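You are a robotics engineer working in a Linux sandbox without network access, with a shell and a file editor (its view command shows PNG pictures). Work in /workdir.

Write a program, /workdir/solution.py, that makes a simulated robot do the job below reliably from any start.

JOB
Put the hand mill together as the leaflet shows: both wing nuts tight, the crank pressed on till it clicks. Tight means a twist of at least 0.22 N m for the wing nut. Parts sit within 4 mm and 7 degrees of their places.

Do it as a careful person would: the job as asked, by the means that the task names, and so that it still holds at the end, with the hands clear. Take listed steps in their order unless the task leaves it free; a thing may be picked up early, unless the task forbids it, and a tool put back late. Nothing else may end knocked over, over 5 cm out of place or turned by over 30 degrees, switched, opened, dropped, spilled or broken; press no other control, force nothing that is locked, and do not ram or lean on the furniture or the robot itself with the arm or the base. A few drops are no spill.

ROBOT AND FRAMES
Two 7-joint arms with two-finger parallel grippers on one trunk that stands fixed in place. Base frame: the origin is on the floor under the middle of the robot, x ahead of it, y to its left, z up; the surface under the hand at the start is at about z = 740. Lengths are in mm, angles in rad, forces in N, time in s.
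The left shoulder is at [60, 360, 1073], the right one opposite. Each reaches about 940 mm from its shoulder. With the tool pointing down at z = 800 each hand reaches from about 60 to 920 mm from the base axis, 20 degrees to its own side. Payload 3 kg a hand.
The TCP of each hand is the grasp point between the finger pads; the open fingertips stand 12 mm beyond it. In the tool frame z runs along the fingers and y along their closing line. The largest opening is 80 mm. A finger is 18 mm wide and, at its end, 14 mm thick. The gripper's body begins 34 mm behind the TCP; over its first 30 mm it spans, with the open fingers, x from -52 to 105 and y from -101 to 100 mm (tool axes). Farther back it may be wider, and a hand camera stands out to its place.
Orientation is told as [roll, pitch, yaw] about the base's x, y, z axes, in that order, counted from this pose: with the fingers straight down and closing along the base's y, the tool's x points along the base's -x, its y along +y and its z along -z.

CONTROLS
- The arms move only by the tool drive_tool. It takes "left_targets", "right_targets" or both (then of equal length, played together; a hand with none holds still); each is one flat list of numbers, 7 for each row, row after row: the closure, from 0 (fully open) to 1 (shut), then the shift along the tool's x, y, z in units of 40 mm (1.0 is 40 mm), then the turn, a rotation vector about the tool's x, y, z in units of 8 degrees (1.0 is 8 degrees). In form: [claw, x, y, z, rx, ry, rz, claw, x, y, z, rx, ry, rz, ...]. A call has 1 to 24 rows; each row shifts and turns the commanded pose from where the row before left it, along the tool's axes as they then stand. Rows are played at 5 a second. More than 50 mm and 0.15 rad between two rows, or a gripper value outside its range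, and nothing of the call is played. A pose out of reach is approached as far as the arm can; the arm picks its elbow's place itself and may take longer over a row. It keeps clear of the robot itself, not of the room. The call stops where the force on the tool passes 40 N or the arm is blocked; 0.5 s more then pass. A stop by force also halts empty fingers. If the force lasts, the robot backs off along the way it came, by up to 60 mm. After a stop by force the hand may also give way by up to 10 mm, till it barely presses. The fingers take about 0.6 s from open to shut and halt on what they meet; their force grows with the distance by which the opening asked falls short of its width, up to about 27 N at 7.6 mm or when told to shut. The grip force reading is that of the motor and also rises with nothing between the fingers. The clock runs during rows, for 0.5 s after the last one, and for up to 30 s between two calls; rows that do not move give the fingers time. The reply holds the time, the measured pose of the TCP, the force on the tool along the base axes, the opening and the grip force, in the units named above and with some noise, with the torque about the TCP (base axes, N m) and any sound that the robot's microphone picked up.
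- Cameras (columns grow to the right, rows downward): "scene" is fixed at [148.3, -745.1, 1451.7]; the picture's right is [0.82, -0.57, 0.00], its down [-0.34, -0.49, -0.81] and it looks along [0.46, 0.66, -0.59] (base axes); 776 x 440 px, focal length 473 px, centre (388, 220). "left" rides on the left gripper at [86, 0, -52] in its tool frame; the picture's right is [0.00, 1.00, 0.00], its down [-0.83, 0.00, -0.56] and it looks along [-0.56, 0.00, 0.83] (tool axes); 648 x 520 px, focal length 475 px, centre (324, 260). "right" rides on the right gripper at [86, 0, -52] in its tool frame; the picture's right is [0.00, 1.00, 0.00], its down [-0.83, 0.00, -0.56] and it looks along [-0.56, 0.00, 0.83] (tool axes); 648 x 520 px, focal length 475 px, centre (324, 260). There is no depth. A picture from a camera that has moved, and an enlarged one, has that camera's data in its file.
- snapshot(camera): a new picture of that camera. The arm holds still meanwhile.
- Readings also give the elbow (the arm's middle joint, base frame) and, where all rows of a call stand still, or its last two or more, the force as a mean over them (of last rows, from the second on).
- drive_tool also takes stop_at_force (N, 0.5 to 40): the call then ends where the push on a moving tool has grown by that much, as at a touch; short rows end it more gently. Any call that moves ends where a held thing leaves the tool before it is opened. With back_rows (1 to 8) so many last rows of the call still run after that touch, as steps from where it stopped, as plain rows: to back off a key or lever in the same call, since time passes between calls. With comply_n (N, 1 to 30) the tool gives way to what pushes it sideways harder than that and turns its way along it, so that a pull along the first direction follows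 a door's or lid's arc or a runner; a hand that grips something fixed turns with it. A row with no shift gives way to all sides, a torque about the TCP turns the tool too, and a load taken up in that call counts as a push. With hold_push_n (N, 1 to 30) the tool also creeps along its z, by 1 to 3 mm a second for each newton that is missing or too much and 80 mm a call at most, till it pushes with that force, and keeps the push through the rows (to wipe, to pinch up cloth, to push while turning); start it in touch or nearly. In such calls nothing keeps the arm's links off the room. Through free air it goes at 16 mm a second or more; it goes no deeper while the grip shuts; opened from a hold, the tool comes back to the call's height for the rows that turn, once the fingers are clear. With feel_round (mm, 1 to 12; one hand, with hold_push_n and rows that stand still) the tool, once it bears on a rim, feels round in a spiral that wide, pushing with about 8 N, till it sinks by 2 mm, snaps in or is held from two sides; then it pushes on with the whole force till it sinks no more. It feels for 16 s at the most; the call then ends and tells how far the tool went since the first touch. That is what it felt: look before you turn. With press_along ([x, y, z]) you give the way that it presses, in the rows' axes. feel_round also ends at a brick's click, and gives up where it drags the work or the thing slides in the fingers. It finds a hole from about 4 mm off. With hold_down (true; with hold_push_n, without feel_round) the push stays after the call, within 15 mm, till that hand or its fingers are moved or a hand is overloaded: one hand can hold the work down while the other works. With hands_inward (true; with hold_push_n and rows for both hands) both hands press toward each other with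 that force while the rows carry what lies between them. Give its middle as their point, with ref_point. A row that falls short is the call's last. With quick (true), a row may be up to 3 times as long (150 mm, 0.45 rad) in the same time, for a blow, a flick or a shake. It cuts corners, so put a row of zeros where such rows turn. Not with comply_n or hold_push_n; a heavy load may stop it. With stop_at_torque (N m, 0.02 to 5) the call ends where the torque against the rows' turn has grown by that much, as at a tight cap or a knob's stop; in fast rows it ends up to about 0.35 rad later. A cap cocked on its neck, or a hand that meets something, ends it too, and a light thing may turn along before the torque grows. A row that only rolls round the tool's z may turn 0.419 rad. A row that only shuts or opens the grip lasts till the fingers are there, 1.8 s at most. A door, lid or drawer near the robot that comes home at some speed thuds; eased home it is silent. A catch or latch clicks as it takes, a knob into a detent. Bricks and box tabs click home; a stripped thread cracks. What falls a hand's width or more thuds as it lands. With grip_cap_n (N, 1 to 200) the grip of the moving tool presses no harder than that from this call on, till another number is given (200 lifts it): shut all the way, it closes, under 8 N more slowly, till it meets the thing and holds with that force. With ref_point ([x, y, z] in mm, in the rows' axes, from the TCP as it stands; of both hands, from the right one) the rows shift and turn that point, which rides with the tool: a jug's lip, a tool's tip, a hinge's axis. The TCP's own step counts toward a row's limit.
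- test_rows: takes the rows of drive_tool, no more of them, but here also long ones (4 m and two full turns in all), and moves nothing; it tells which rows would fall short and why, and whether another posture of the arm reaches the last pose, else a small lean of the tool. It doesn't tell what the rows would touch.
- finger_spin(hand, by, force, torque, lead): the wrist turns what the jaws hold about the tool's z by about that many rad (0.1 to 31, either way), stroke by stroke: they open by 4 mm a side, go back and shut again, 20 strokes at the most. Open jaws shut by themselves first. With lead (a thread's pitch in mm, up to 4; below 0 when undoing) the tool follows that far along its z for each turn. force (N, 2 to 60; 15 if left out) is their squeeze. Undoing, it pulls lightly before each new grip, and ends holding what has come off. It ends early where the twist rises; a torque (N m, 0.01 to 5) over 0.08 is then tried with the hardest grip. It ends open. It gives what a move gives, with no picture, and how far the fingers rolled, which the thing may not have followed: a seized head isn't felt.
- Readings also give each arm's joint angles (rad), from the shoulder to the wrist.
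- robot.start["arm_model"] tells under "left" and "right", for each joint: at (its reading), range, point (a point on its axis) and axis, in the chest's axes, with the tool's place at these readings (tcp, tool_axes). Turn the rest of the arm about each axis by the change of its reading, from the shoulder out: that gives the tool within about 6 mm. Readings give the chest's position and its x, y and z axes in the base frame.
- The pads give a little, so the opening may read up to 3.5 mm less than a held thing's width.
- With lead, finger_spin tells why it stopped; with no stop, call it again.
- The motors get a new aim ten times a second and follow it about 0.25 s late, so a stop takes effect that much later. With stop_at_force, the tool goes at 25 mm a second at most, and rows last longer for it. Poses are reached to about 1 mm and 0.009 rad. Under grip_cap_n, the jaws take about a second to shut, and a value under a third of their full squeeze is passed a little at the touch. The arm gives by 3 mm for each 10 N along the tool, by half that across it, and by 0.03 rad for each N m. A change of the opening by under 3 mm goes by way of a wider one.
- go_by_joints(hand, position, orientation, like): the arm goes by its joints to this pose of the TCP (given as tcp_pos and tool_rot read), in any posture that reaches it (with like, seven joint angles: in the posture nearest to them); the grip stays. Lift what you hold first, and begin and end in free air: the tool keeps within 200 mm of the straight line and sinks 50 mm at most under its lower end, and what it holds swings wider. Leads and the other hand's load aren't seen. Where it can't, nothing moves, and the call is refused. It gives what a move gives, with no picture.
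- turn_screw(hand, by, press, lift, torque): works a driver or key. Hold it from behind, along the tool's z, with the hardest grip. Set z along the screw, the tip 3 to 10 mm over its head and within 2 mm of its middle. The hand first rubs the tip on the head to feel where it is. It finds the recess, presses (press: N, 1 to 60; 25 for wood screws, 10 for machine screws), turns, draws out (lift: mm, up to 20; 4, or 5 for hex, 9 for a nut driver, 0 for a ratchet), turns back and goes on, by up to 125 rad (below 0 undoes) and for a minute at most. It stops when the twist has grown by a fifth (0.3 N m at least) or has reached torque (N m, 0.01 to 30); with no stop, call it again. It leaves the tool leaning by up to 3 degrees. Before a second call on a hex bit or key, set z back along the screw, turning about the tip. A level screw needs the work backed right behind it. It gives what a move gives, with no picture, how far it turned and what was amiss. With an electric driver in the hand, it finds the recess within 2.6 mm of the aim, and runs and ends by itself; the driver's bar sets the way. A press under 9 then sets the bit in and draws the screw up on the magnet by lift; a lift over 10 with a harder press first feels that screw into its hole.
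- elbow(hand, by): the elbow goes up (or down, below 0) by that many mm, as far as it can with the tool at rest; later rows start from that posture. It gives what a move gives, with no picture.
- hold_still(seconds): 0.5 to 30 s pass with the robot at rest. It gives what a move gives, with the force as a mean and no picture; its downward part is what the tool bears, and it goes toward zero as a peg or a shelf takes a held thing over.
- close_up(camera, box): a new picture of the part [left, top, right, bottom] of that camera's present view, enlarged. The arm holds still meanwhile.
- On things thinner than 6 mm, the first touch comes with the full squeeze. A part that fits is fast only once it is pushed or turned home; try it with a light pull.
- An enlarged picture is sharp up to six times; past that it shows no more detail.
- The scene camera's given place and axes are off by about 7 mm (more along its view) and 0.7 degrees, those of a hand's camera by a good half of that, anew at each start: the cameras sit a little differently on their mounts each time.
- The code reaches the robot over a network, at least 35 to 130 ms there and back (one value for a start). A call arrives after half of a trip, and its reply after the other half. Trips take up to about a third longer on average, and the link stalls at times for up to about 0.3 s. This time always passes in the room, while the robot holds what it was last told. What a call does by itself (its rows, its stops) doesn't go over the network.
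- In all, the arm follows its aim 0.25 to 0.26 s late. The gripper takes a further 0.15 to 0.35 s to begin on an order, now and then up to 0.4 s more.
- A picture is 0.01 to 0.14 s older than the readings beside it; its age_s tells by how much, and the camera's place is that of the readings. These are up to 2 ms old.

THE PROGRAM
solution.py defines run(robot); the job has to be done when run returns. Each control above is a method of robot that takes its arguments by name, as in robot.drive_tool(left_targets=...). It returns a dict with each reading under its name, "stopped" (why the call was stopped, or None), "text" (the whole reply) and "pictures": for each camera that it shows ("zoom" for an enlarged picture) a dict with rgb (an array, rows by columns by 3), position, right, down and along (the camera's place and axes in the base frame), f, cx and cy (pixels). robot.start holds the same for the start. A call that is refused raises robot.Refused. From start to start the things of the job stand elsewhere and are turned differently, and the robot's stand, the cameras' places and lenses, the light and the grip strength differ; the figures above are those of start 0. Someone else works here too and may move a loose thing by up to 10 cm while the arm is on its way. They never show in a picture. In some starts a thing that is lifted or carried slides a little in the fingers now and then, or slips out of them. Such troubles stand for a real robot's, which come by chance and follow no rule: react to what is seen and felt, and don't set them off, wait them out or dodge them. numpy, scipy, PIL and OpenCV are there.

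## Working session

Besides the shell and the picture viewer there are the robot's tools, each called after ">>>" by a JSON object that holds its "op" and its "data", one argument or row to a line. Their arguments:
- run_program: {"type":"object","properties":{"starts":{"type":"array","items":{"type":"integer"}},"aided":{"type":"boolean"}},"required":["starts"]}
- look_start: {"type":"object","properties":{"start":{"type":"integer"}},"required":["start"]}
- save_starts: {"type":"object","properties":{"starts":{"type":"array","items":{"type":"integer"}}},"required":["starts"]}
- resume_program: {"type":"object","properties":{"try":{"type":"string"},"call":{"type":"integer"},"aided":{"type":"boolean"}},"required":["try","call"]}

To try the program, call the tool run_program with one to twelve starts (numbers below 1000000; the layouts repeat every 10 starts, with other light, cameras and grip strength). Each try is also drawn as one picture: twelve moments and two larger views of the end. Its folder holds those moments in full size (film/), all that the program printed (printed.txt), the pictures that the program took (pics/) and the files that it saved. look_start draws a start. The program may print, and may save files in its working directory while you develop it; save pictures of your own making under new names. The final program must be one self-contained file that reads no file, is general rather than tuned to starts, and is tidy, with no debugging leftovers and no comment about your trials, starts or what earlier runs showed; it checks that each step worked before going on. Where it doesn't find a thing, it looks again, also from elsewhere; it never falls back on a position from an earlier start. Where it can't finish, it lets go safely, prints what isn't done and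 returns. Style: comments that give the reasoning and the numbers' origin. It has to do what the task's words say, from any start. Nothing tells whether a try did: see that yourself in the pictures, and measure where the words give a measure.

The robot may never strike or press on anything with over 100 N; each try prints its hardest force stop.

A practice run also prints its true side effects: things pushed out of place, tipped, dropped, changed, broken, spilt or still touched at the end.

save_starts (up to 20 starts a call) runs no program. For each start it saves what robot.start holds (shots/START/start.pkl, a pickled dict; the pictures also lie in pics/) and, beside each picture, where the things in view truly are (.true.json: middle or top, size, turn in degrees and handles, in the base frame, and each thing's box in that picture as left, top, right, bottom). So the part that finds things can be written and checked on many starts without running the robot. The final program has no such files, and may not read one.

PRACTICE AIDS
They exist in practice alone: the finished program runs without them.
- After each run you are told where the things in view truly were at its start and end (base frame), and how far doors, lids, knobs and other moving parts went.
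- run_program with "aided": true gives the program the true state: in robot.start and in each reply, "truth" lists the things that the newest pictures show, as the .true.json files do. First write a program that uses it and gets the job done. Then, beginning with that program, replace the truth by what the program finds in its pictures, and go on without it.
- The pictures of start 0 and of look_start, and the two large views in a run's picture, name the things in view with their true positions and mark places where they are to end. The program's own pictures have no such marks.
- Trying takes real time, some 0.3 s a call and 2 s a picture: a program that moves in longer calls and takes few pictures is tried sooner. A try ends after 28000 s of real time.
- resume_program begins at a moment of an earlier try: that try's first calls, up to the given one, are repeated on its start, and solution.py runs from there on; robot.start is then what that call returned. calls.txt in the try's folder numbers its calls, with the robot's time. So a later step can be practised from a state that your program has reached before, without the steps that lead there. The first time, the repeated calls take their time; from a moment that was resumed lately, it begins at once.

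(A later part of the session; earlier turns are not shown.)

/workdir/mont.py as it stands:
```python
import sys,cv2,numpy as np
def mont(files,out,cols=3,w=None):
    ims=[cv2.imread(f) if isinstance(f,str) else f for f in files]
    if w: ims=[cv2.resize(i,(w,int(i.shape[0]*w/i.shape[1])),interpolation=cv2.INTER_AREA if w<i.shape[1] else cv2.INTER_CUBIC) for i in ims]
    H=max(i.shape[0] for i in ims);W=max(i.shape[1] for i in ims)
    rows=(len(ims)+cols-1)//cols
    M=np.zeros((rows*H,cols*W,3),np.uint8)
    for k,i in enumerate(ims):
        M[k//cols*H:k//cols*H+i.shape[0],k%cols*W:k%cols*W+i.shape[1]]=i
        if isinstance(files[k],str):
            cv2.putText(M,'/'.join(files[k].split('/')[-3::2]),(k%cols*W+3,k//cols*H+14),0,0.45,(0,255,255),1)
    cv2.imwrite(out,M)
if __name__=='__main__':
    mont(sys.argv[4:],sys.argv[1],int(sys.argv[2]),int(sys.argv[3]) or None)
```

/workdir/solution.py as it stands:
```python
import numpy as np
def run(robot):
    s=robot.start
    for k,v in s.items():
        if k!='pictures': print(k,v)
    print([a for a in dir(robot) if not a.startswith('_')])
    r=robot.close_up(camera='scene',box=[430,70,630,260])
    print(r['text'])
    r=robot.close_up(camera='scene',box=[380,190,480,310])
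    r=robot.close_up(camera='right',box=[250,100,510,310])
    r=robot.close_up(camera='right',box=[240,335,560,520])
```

View /workdir/v/a.png

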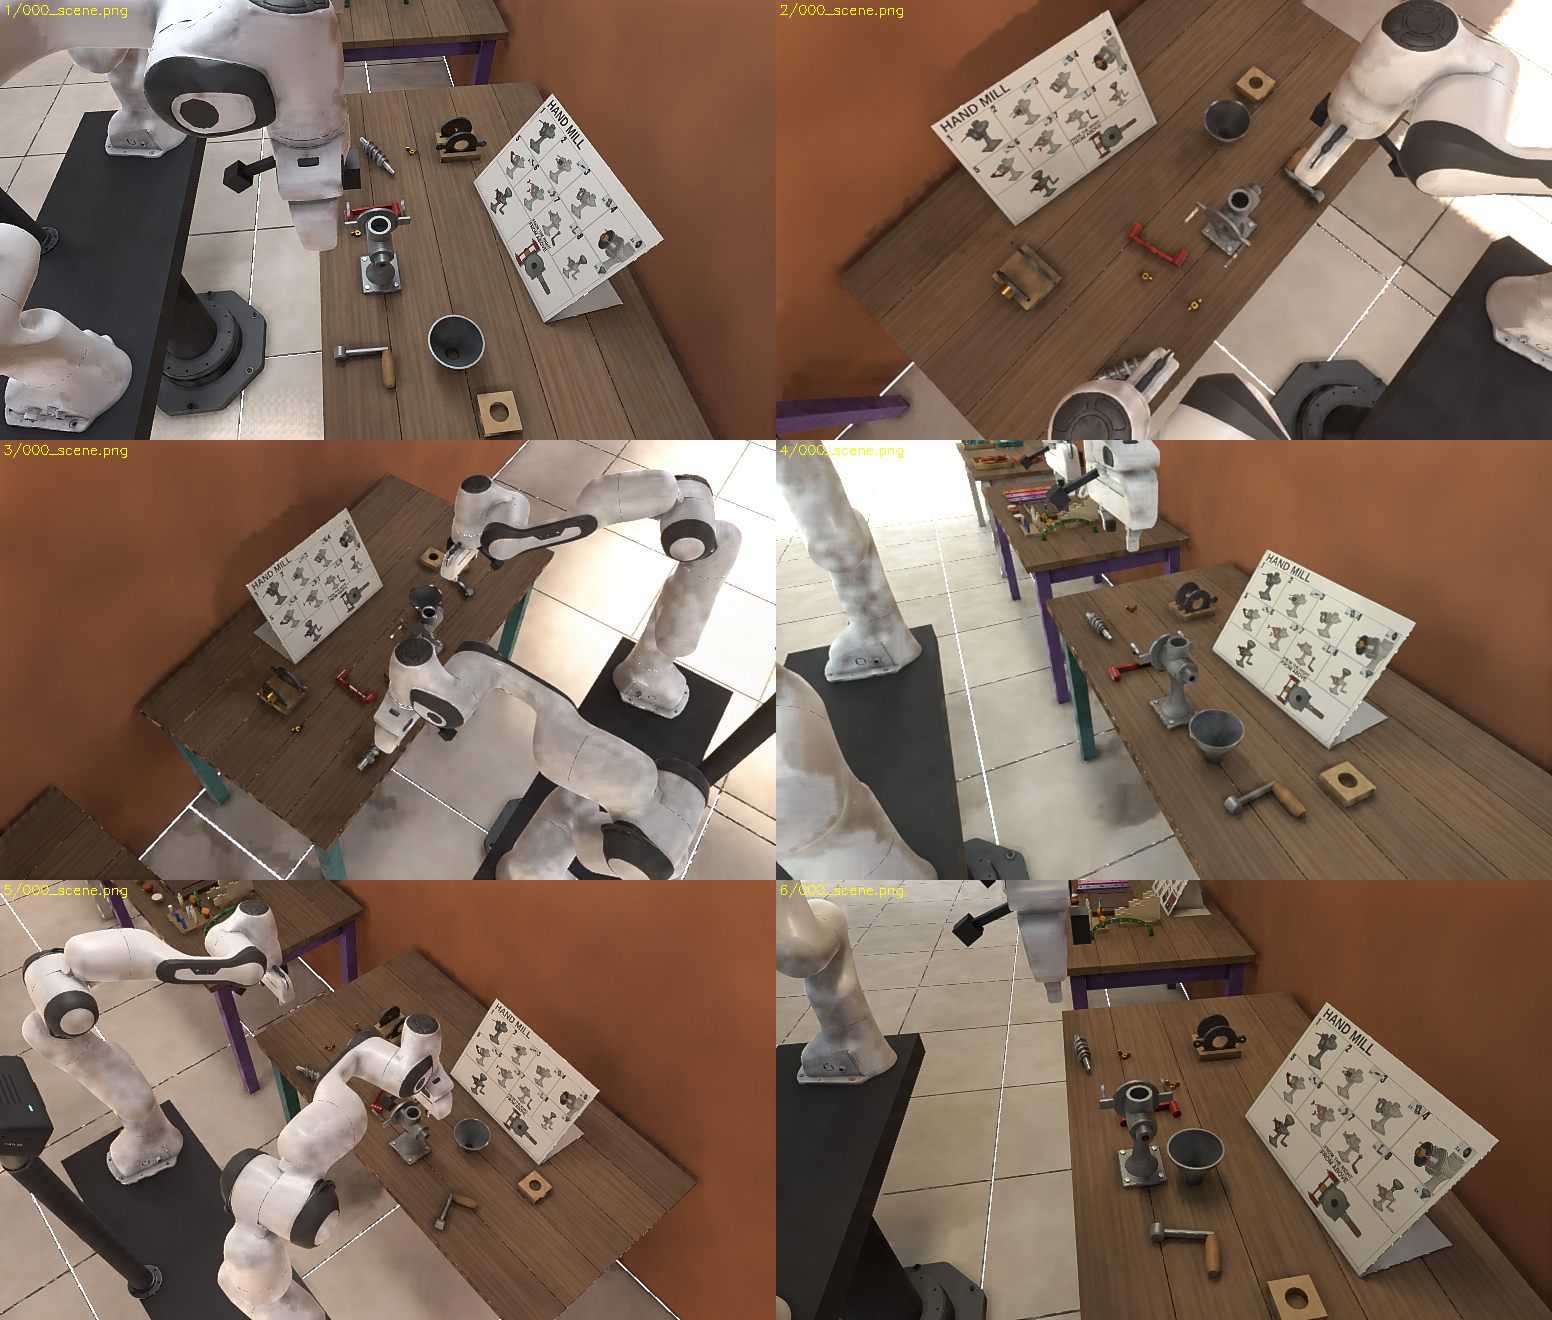

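View /workdir/v/b.png

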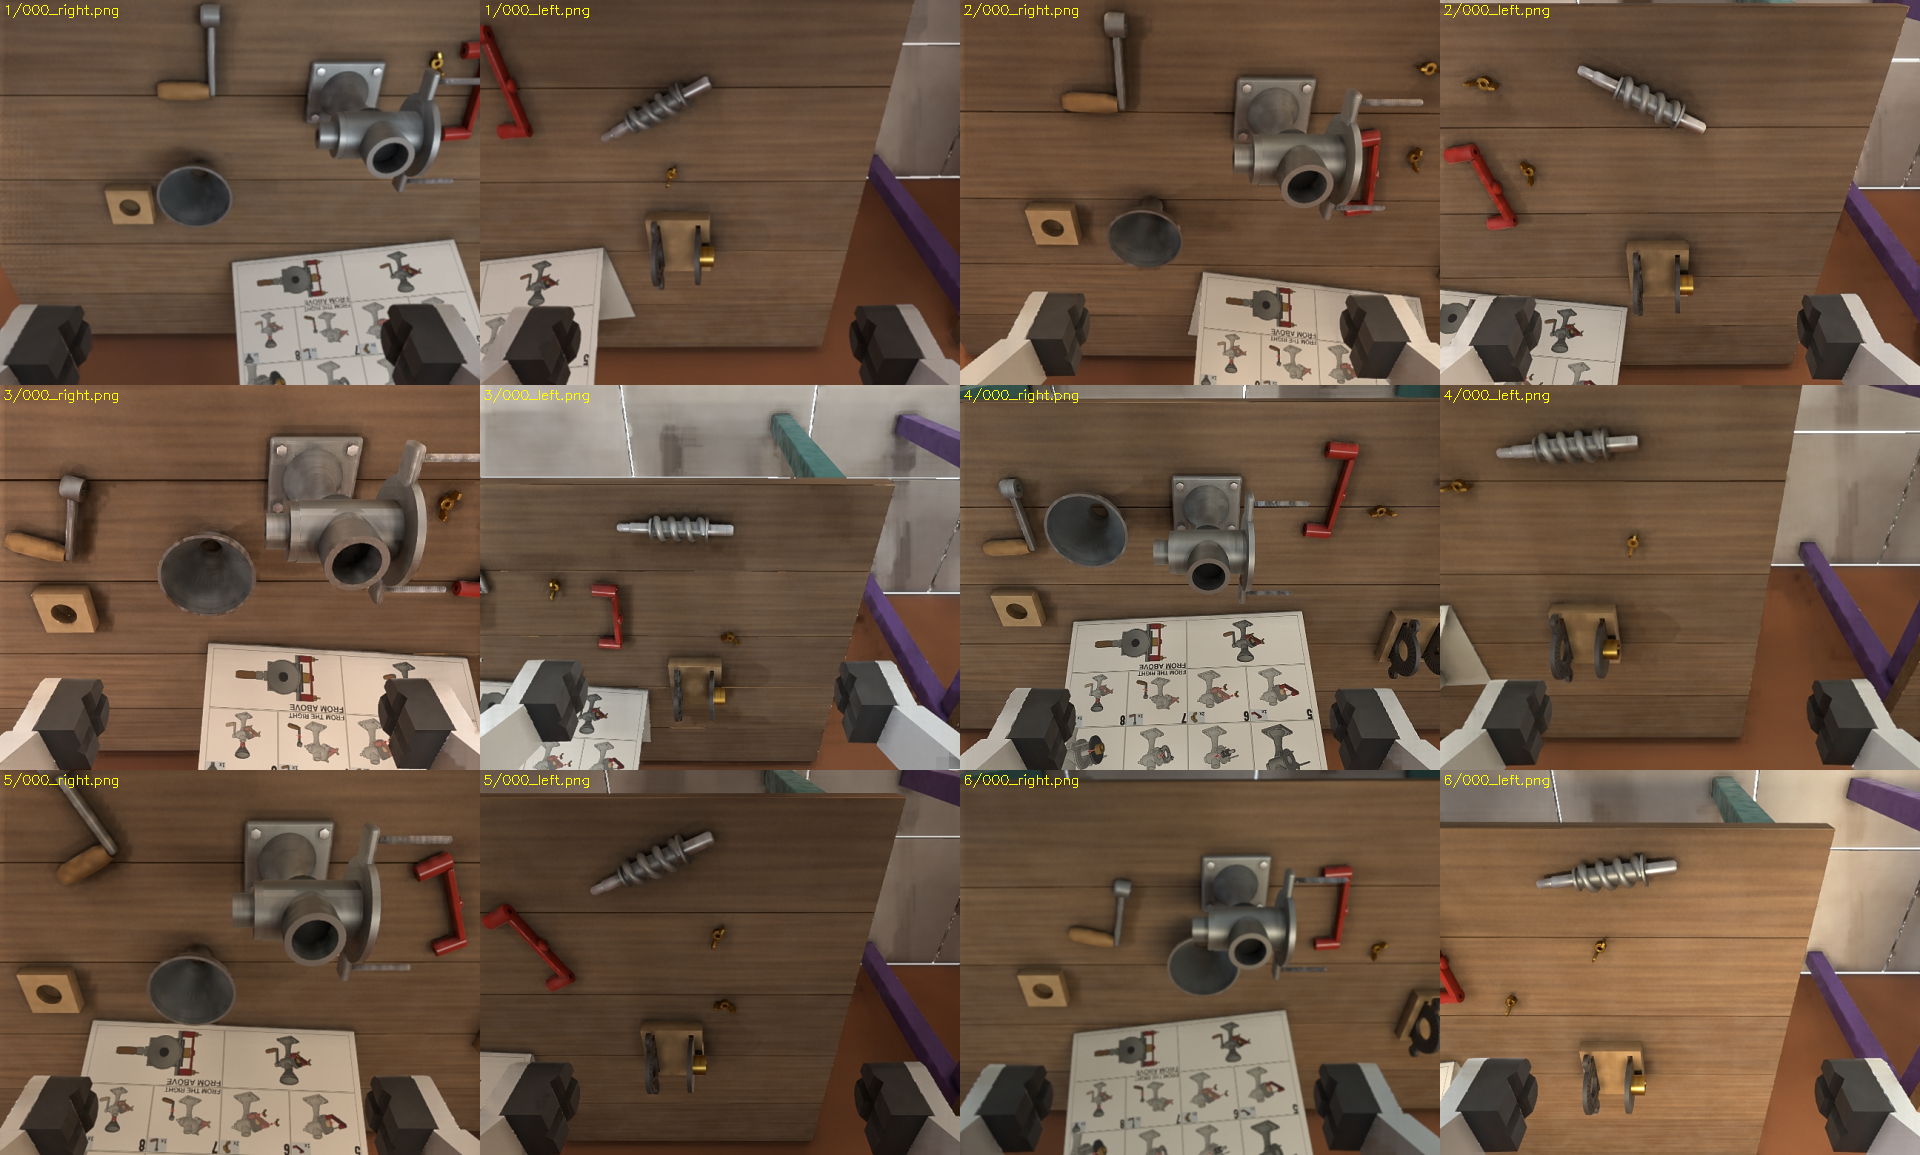

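```bash
cd /workdir; cat > lib0.py <<'E'
import numpy as np, cv2, pickle
from scipy.spatial.transform import Rotation as Rot
R0=np.diag([-1.,1.,-1.])
def rotm(v): return Rot.from_rotvec(np.asarray(v,float)).as_matrix()
def rotv(R): return Rot.from_matrix(R).as_rotvec()
def rpy2R(r): return Rot.from_euler('xyz',r).as_matrix()@R0
def R2rpy(R): return Rot.from_matrix(R@R0).as_euler('xyz')
def A(*a): return np.array(a,float)
def unit(v): return np.asarray(v,float)/np.linalg.norm(v)
def frame(z,x):
    z=unit(z); x=unit(np.asarray(x,float)-z*np.dot(x,z)); return np.c_[x,np.cross(z,x),z]
class Arm:
    def __init__(s,robot,hand,st):
        s.r=robot;s.h=hand;s.st=st
        s.claw=0. if st['last'][hand+'_opening']>75 else 1.
    @property
    def last(s): return s.st['last']
    @property
    def p(s): return np.array(s.last[s.h+'_tcp_pos'],float)
    @property
    def R(s): return rpy2R(s.last[s.h+'_tool_rot'])
    @property
    def F(s): return np.array(s.last[s.h+'_force'],float)
    @property
    def T(s): return np.array(s.last[s.h+'_torque'],float)
    @property
    def w(s): return s.last[s.h+'_opening']
    @property
    def q(s): return np.array(s.last[s.h+'_joint angles'])
    def note(s,r):
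        if s.h+'_tcp_pos' in r: s.st['last']={**s.st['last'],**r}
        return r
    def show(s,tag=''):
        print(tag,s.h,'t',s.last['time_s'],'p',s.p,'rpy',s.last[s.h+'_tool_rot'],'F',s.F,'T',s.T,'w',s.w,'g',s.last[s.h+'_grasp_force'],'q',s.q,'stop',s.last['stopped'])
    def rows(s,p,R,step=40,astep=0.13,p0=None,R0_=None):
        p0=s.p if p0 is None else p0; Ra=s.R if R0_ is None else R0_
        p=np.asarray(p,float); w=rotv(Ra.T@R)
        n=int(max(1,np.ceil(np.linalg.norm(p-p0)/step),np.ceil(np.linalg.norm(w)/astep)))
        out=[]
        for i in range(n):
            Ri=Ra@rotm(w*i/n)
            out.append([s.claw,*(Ri.T@(p-p0)/n/40),*(w/n/np.radians(8))])
        return out
    def drive(s,rows,**k):
        for i in range(0,len(rows),24):
            r=s.note(s.r.drive_tool(**{s.h+'_targets':[float(x) for row in rows[i:i+24] for x in row]},**k))
            if r['stopped']: break
        return r
    def go(s,p=None,R=None,step=40,astep=0.13,**k):
        return s.drive(s.rows(s.p if p is None else p,s.R if R is None else R,step,astep),**k)
    def by(s,d,**k): return s.go(s.p+np.asarray(d,float),**k)
    def grip(s,width,**k):
        s.claw=float(np.clip(1-width/80,0,1)); return s.drive([[s.claw,0,0,0,0,0,0]],**k)
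    def joints(s,p,R,like=None):
        k={} if like is None else {'like':[float(x) for x in like]}
        return s.note(s.r.go_by_joints(hand=s.h,position=[float(x) for x in p],orientation=[float(x) for x in R2rpy(R)],**k))
    def snap(s): return s.r.snapshot(camera=s.h)['pictures'][s.h]
    def zoom(s,box,cam=None): return s.r.close_up(camera=cam or s.h,box=[int(b) for b in box])['pictures']['zoom']
def arms(robot):
    st={'last':robot.start}
    return Arm(robot,'left',st),Arm(robot,'right',st)
def proj(pic,P):
    d=np.asarray(P,float)-pic['position']
    z=d@np.asarray(pic['along'])
    return np.stack([pic['cx']+pic['f']*(d@np.asarray(pic['right']))/z,pic['cy']+pic['f']*(d@np.asarray(pic['down']))/z],-1)
def truth(r,name): return [t for t in r['truth'] if name in t['name']]
E
cat > e1.py <<'E'
def run(robot):
    L,Rr=arms(robot)
    r=Rr.go([700,-100,1150],rpy2R([0,-0.3,0])); Rr.show()
    print(r.keys(), r['pictures'].keys()); print(r['text'])
    r=robot.snapshot(camera='right'); print(r.keys()); print(r['text'])
    for b in ([60,60,330,280],[300,60,570,280],[60,230,330,450],[300,230,570,450]):
        Rr.zoom(b)
E
cat lib0.py e1.py > solution.py
```

```text
(no output)
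```

>>> {"op": "run_program", "data": {
  "starts": [0]
}}

```text
start 0: the program ran to its end; ended at 2 s after 6 calls; force stops 0; side effects: none; picture: runs/003_start0/film.png
truly, at the start (base frame, mm): mill auger middle [566.0, 243.0, 758.0], turned -13.0 degrees; eared grinding plate middle [910.0, 178.0, 787.0], turned 0.0 degrees; hubbed grinding plate middle [910.0, 253.0, 786.0], turned 121.0 degrees; mill bridge middle [684.0, 26.0, 750.0], turned 73.0 degrees; mill hopper middle [820.0, -364.0, 782.0], turned 80.0 degrees; wing nut middle [842.0, 361.0, 751.0], turned -107.0 degrees; wing nut middle [671.0, 304.0, 751.0], turned -131.0 degrees; mill crank middle [660.0, -440.0, 752.0], turned 153.0 degrees
truly, at the end (base frame, mm): mill auger middle [566.0, 243.0, 758.0], turned -13.0 degrees; eared grinding plate middle [910.0, 178.0, 787.0], turned 0.0 degrees; hubbed grinding plate middle [910.0, 253.0, 786.0], turned 121.0 degrees; mill bridge middle [684.0, 26.0, 750.0], turned 73.0 degrees; mill hopper middle [820.0, -364.0, 782.0], turned 80.0 degrees; wing nut middle [842.0, 361.0, 751.0], turned -107.0 degrees; wing nut middle [671.0, 304.0, 751.0], turned -131.0 degrees; mill crank middle [660.0, -440.0, 752.0], turned 153.0 degrees
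 right t 1.6 p [ 697.4  -98.  1149.9] rpy [-0.004, -0.299, 0.003] F [-0.6  0.1  0.7] T [-0.07 -0.03 -0.02] w 80.4 g 0.0 q [ 0.272  0.251  0.164  1.62  -0.194  1.009  0.504] stop None
dict_keys(['stopped', 'text', 'time_s', 'left_tcp_pos', 'left_tool_rot', 'left_force', 'left_torque', 'left_opening', 'left_grasp_force', 'left_joint angles', 'left_elbow', 'right_tcp_pos', 'right_tool_rot', 'right_force', 'right_torque', 'right_opening', 'right_grasp_force', 'right_joint angles', 'right_elbow', "right joints allow a turn about the tool's z of", 'chest position', 'chest axes', 'pictures']) dict_keys([])
time_s: 1.6
left_tcp_pos: [599.8, 286.0, 1145.3]
left_tool_rot: [0.0, -0.002, 0.0]
left_force: [0.5, 0.4, -0.4]
left_torque: [0.02, -0.01, -0.01]
left_opening: 79.9
left_grasp_force: 0.1
left_joint angles: [0.089, -0.051, 0.045, 1.937, 0.002, 1.255, 0.134]
left_elbow: [127.4, 353.8, 1393.3]
right_tcp_pos: [697.4, -98.0, 1149.9]
right_tool_rot: [-0.004, -0.299, 0.003]
right_force: [-0.6, 0.1, 0.7]
right_torque: [-0.07, -0.03, -0.02]
right_opening: 80.4
right_grasp_force: 0.0
right_joint angles: [0.272, 0.251, 0.164, 1.62, -0.194, 1.009, 0.504]
right_elbow: [206.2, -304.0, 1356.6]
right joints allow a turn about the tool's z of: [1.571, -4.189]
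chest position: [-0.1, -0.0, 1073.1]
chest axes: [[1.0, 0.0001, 0.0002], [-0.0001, 1.0, 0.0], [-0.0002, 0.0, 1.0]]
dict_keys(['stopped', 'text', 'taken', 'pictures'])
taken
```

```bash
cd /workdir; ls runs/003_start0/pics; python3 - <<'E'
import cv2,glob
from mont import mont
fs=sorted(glob.glob('runs/003_start0/pics/00[2-9]*.png'))
print(fs)
ims=[cv2.rotate(cv2.imread(f),cv2.ROTATE_180) for f in fs]
mont([ims[4],ims[3],ims[2],ims[1],ims[0]],'v/a.png',2)
E
```

```text
000_left.json
000_left.png
000_right.json
000_right.png
000_scene.json
000_scene.png
002_right.json
002_right.png
003_zoom.json
003_zoom.png
004_zoom.json
004_zoom.png
005_zoom.json
005_zoom.png
006_zoom.json
006_zoom.png
['runs/003_start0/pics/002_right.png', 'runs/003_start0/pics/003_zoom.png', 'runs/003_start0/pics/004_zoom.png', 'runs/003_start0/pics/005_zoom.png', 'runs/003_start0/pics/006_zoom.png']
```

View /workdir/v/a.png

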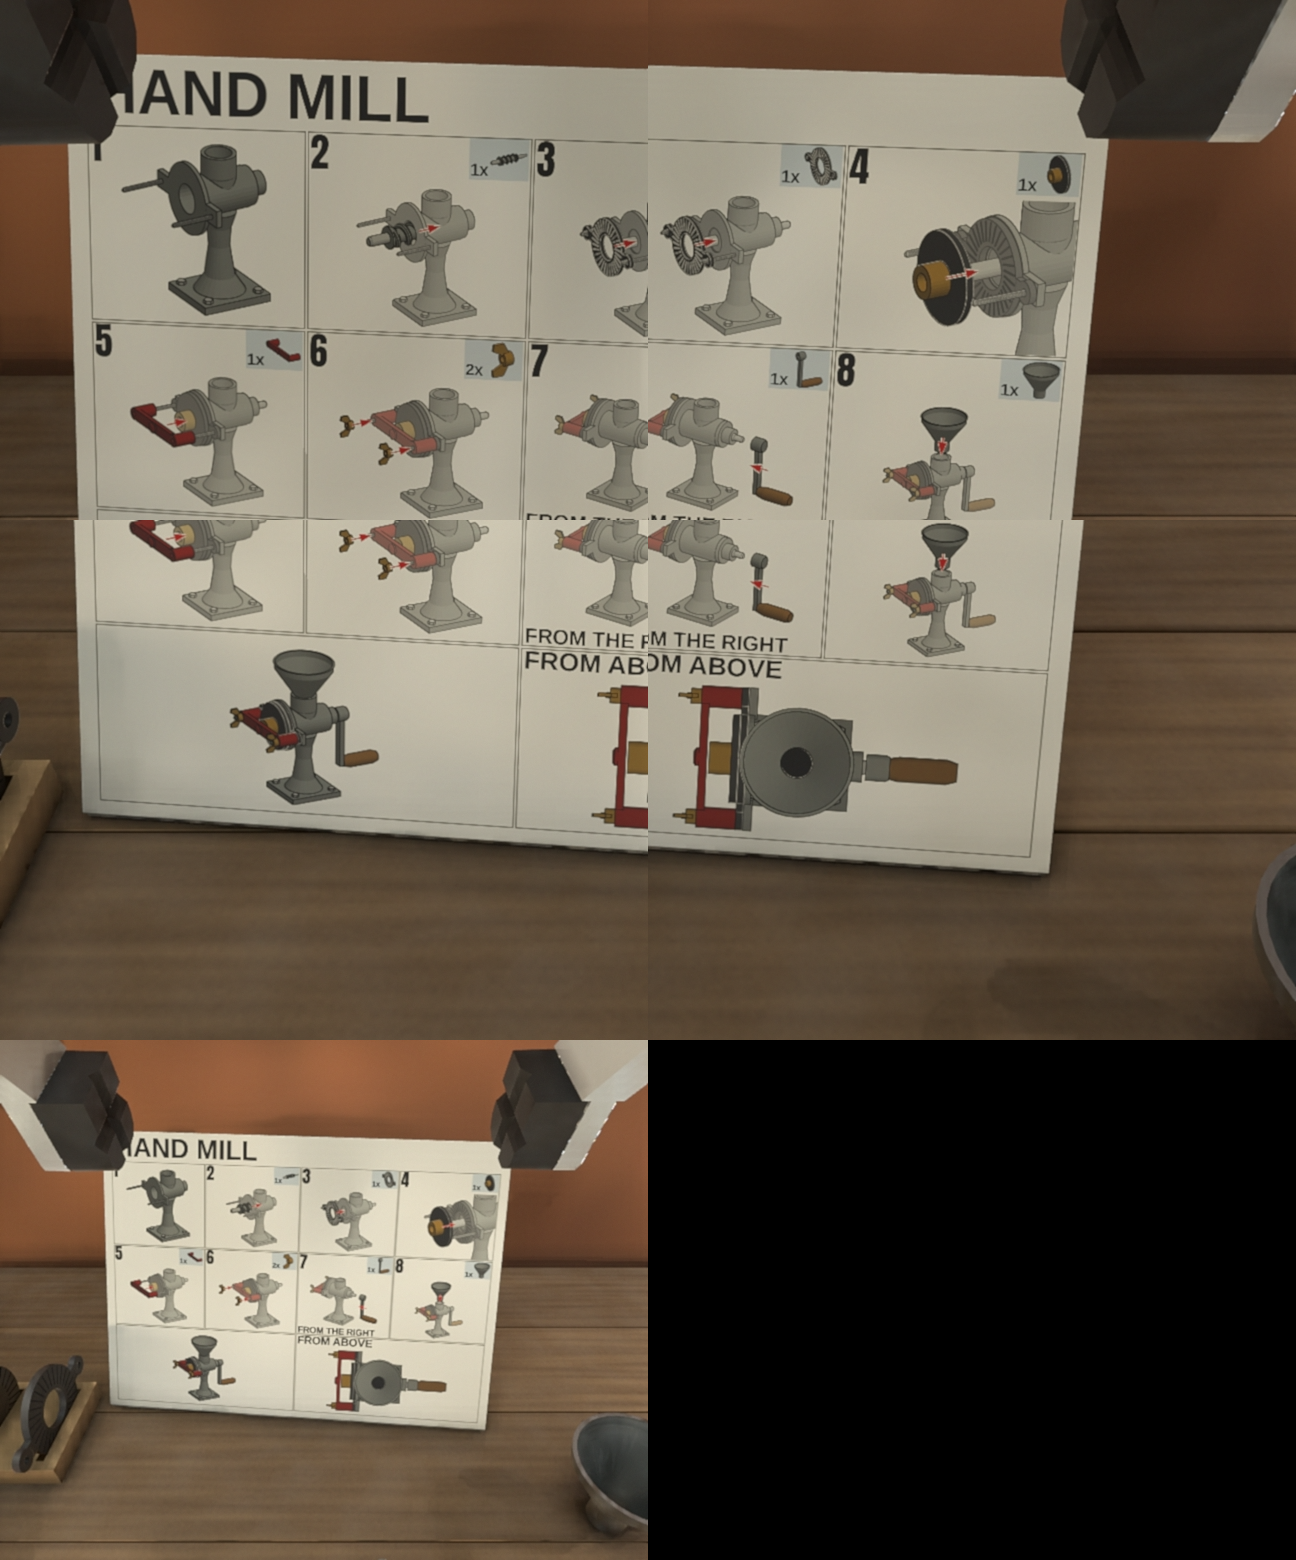

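```bash
cd /workdir; cat >> lib0.py <<'E'
CAM_P=A(86,0,-52); CAM_R=np.c_[A(0,1,0),unit([-0.8276,0,-0.5614]),unit([-0.5614,0,0.8276])]
def zoom_at(arm,P,half,cam=None,pic=None):
    if pic is None:
        pic={'position':arm.p+arm.R@CAM_P,'right':arm.R@CAM_R[:,0],'down':arm.R@CAM_R[:,1],'along':arm.R@CAM_R[:,2],'f':474.9,'cx':324,'cy':260}
    u,v=proj(pic,P); d=np.linalg.norm(np.asarray(P)-pic['position']); h=max(54,half*pic['f']/d); k=h*520/648
    u=np.clip(u,h,648-h); v=np.clip(v,k,520-k)
    return arm.zoom([u-h,v-k,u+h,v+k],cam)
def view_pose(P,R,d):
    return np.asarray(P,float)-R@CAM_R[:,2]*d-R@CAM_P
E
cat > e1.py <<'E'
def run(robot):
    L,Rr=arms(robot)
    r=Rr.go([700,-100,1150],rpy2R([0,-0.3,0])); Rr.show()
    for (u,v) in ((648-252,520-172),(648-350,520-172),(648-440,520-175),(648-245,520-250),(648-345,520-255),(648-385,520-340),(648-205,520-330)):
        Rr.zoom([u-54,v-43,u+54,v+43])
    # crank
    R=rpy2R([0,0.3,0]); P=A(660,-440,752)
    Rr.go([600,-400,1100],R)
    Rr.go(view_pose(P,R,260),R); zoom_at(Rr,P,85)
    R=rpy2R([0,0,1.1]); Rr.go(view_pose(P,R,260),R);Rr.show(); zoom_at(Rr,P,85)
    R=rpy2R([0,0,-2.0]); Rr.go(view_pose(P,R,260)+A(0,0,50),R);Rr.show(); zoom_at(Rr,P,85)
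    R=rpy2R([0,0,0]); Rr.go([650,-400,1000],R); zoom_at(Rr,A(820,-364,782),85); zoom_at(Rr,A(820,-460,750),85)
    # auger
    R=rpy2R([0,0.55,0]); P=A(566,243,758)
    L.go(view_pose(P,R,260),R);L.show(); zoom_at(L,P,100); zoom_at(L,P+A(-15,-60,0),30);zoom_at(L,P+A(15,60,0),30)
    P=A(671,304,751);L.go(view_pose(P,R,200),R);L.show(); zoom_at(L,P,25)
    R=rpy2R([0,0,0]);L.go(view_pose(P,R,200),R);L.show(); zoom_at(L,P,25)
    P=A(684,26,750);R=rpy2R([0,0,-1.2]);L.go(view_pose(P,R,330),R);L.show(); zoom_at(L,P,90)
    P=A(910,215,787);R=rpy2R([0,0,-1.57]);L.go(view_pose(P,R,330),R);L.show(); zoom_at(L,P,90)
    R=rpy2R([-0.4,0,-1.57]);L.go(view_pose(P,R,330),R);L.show(); zoom_at(L,P,90); zoom_at(L,A(910,267,787),30)
    R=rpy2R([0,0,1.2]);L.go(view_pose(P,R,330)+A(0,0,50),R);L.show(); zoom_at(L,P,90)
E
cat lib0.py e1.py > solution.py
```

```text
(no output)
```

>>> {"op": "run_program", "data": {
  "starts": [0],
  "aided": true
}}

```text
start 0: the program ran to its end; ended at 35 s after 35 calls; force stops 0; side effects: none; picture: runs/004_start0/film.png
truly, at the start (base frame, mm): mill auger middle [566.0, 243.0, 758.0], turned -13.0 degrees; eared grinding plate middle [910.0, 178.0, 787.0], turned 0.0 degrees; hubbed grinding plate middle [910.0, 253.0, 786.0], turned 121.0 degrees; mill bridge middle [684.0, 26.0, 750.0], turned 73.0 degrees; mill hopper middle [820.0, -364.0, 782.0], turned 80.0 degrees; wing nut middle [842.0, 361.0, 751.0], turned -107.0 degrees; wing nut middle [671.0, 304.0, 751.0], turned -131.0 degrees; mill crank middle [660.0, -440.0, 752.0], turned 153.0 degrees
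truly, at the end (base frame, mm): mill auger middle [566.0, 243.0, 758.0], turned -13.0 degrees; eared grinding plate middle [910.0, 178.0, 787.0], turned 0.0 degrees; hubbed grinding plate middle [910.0, 253.0, 786.0], turned 121.0 degrees; mill bridge middle [684.0, 26.0, 750.0], turned 73.0 degrees; mill hopper middle [820.0, -364.0, 782.0], turned 80.0 degrees; wing nut middle [842.0, 361.0, 751.0], turned -107.0 degrees; wing nut middle [671.0, 304.0, 751.0], turned -131.0 degrees; mill crank middle [660.0, -440.0, 752.0], turned 153.0 degrees; leaflet middle [1027.0, -74.0, 873.0], turned -95.0 degrees
 right t 1.6 p [ 697.4  -98.  1149.9] rpy [-0.004, -0.299, 0.003] F [-0.6  0.1  0.7] T [-0.07 -0.03 -0.02] w 80.4 g 0.0 q [ 0.272  0.251  0.164  1.62  -0.194  1.009  0.504] stop None
 right t 10.0 p [ 634.7 -489.6  915.4] rpy [0.003, -0.005, 1.1] F [-0.5  0.6  0.5] T [ 0.05 -0.01 -0.01] w 80.4 g 0.0 q [-0.316  0.325  0.094  2.065 -0.037  0.756 -1.297] stop None
 right t 15.5 p [ 685.9 -386.5  965. ] rpy [0.002, -0.004, -2.002] F [-0.9 -0.3 -0.9] T [ 0.   -0.02 -0.03] w 80.4 g 0.0 q [ 0.213  0.358 -0.276  1.885  0.113  0.915  1.885] stop None
 left t 21.9 p [602.3 241.  930.2] rpy [0.002, 0.548, 0.002] F [-0.3 -0.1  0.2] T [ 0.03 -0.02  0.02] w 79.9 g 0.1 q [0.119 0.508 0.075 1.688 0.065 1.487 0.173] stop None
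 left t 24.2 p [707.2 305.9 863. ] rpy [0.0, 0.55, 0.0] F [-0.6  0.   0.1] T [ 0.   -0.01  0.01] w 79.9 g 0.0 q [0.054 0.942 0.028 1.115 0.017 1.632 0.073] stop None
 left t 25.8 p [644.2 302.7 862. ] rpy [0.003, 0.003, 0.0] F [0.4 0.2 0.3] T [-0.03  0.04  0.03] w 79.9 g 0.0 q [ 0.08   0.419  0.017  2.082 -0.016  0.642  0.108] stop None
 left t 29.2 p [646.  118.4 970.9] rpy [0.005, -0.003, -1.201] F [ 0.   0.5 -0.1] T [-0.01 -0.03 -0.02] w 79.9 g 0.0 q [ 0.127  0.37   0.288  1.854 -0.129  0.93  -0.728] stop None
 left t 32.2 p [ 848.9  271.4 1000.2] rpy [-0.004, -0.009, -1.484] F [0.4 0.7 0. ] T [ 0.01  0.06 -0.01] w 79.9 g 0.1 q [ 0.056  1.119  0.187  0.492 -0.159  1.541 -1.34 ] stop None
 left t 33.8 p [ 848.9  271.5 1000.2] rpy [-0.004, -0.009, -1.484] F [-0.2  0.8  0. ] T [ 0.   -0.02 -0.03] w 79.9 g 0.0 q [ 0.056  1.119  0.187  0.492 -0.159  1.541 -1.34 ] stop None
 left t 34.9 p [ 848.5  263.6 1000.7] rpy [-0.002, -0.002, -1.358] F [-0.6 -0.1  0.4] T [ 0.01 -0.01 -0.02] w 79.9 g 0.1 q [ 0.077  1.136  0.161  0.454 -0.145  1.557 -1.211] stop None
```

```bash
cd /workdir; python3 - <<'E'
import cv2,glob
from mont import mont
fs=sorted(glob.glob('runs/004_start0/pics/*zoom.png'))
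print(len(fs))
ims=[cv2.rotate(cv2.imread(f),cv2.ROTATE_180) for f in fs[:7]]
mont(ims[:6],'v/a.png',3)
mont(fs[7:16],'v/b.png',3)
mont(fs[16:],'v/c.png',3)
E
```

```text
22
```

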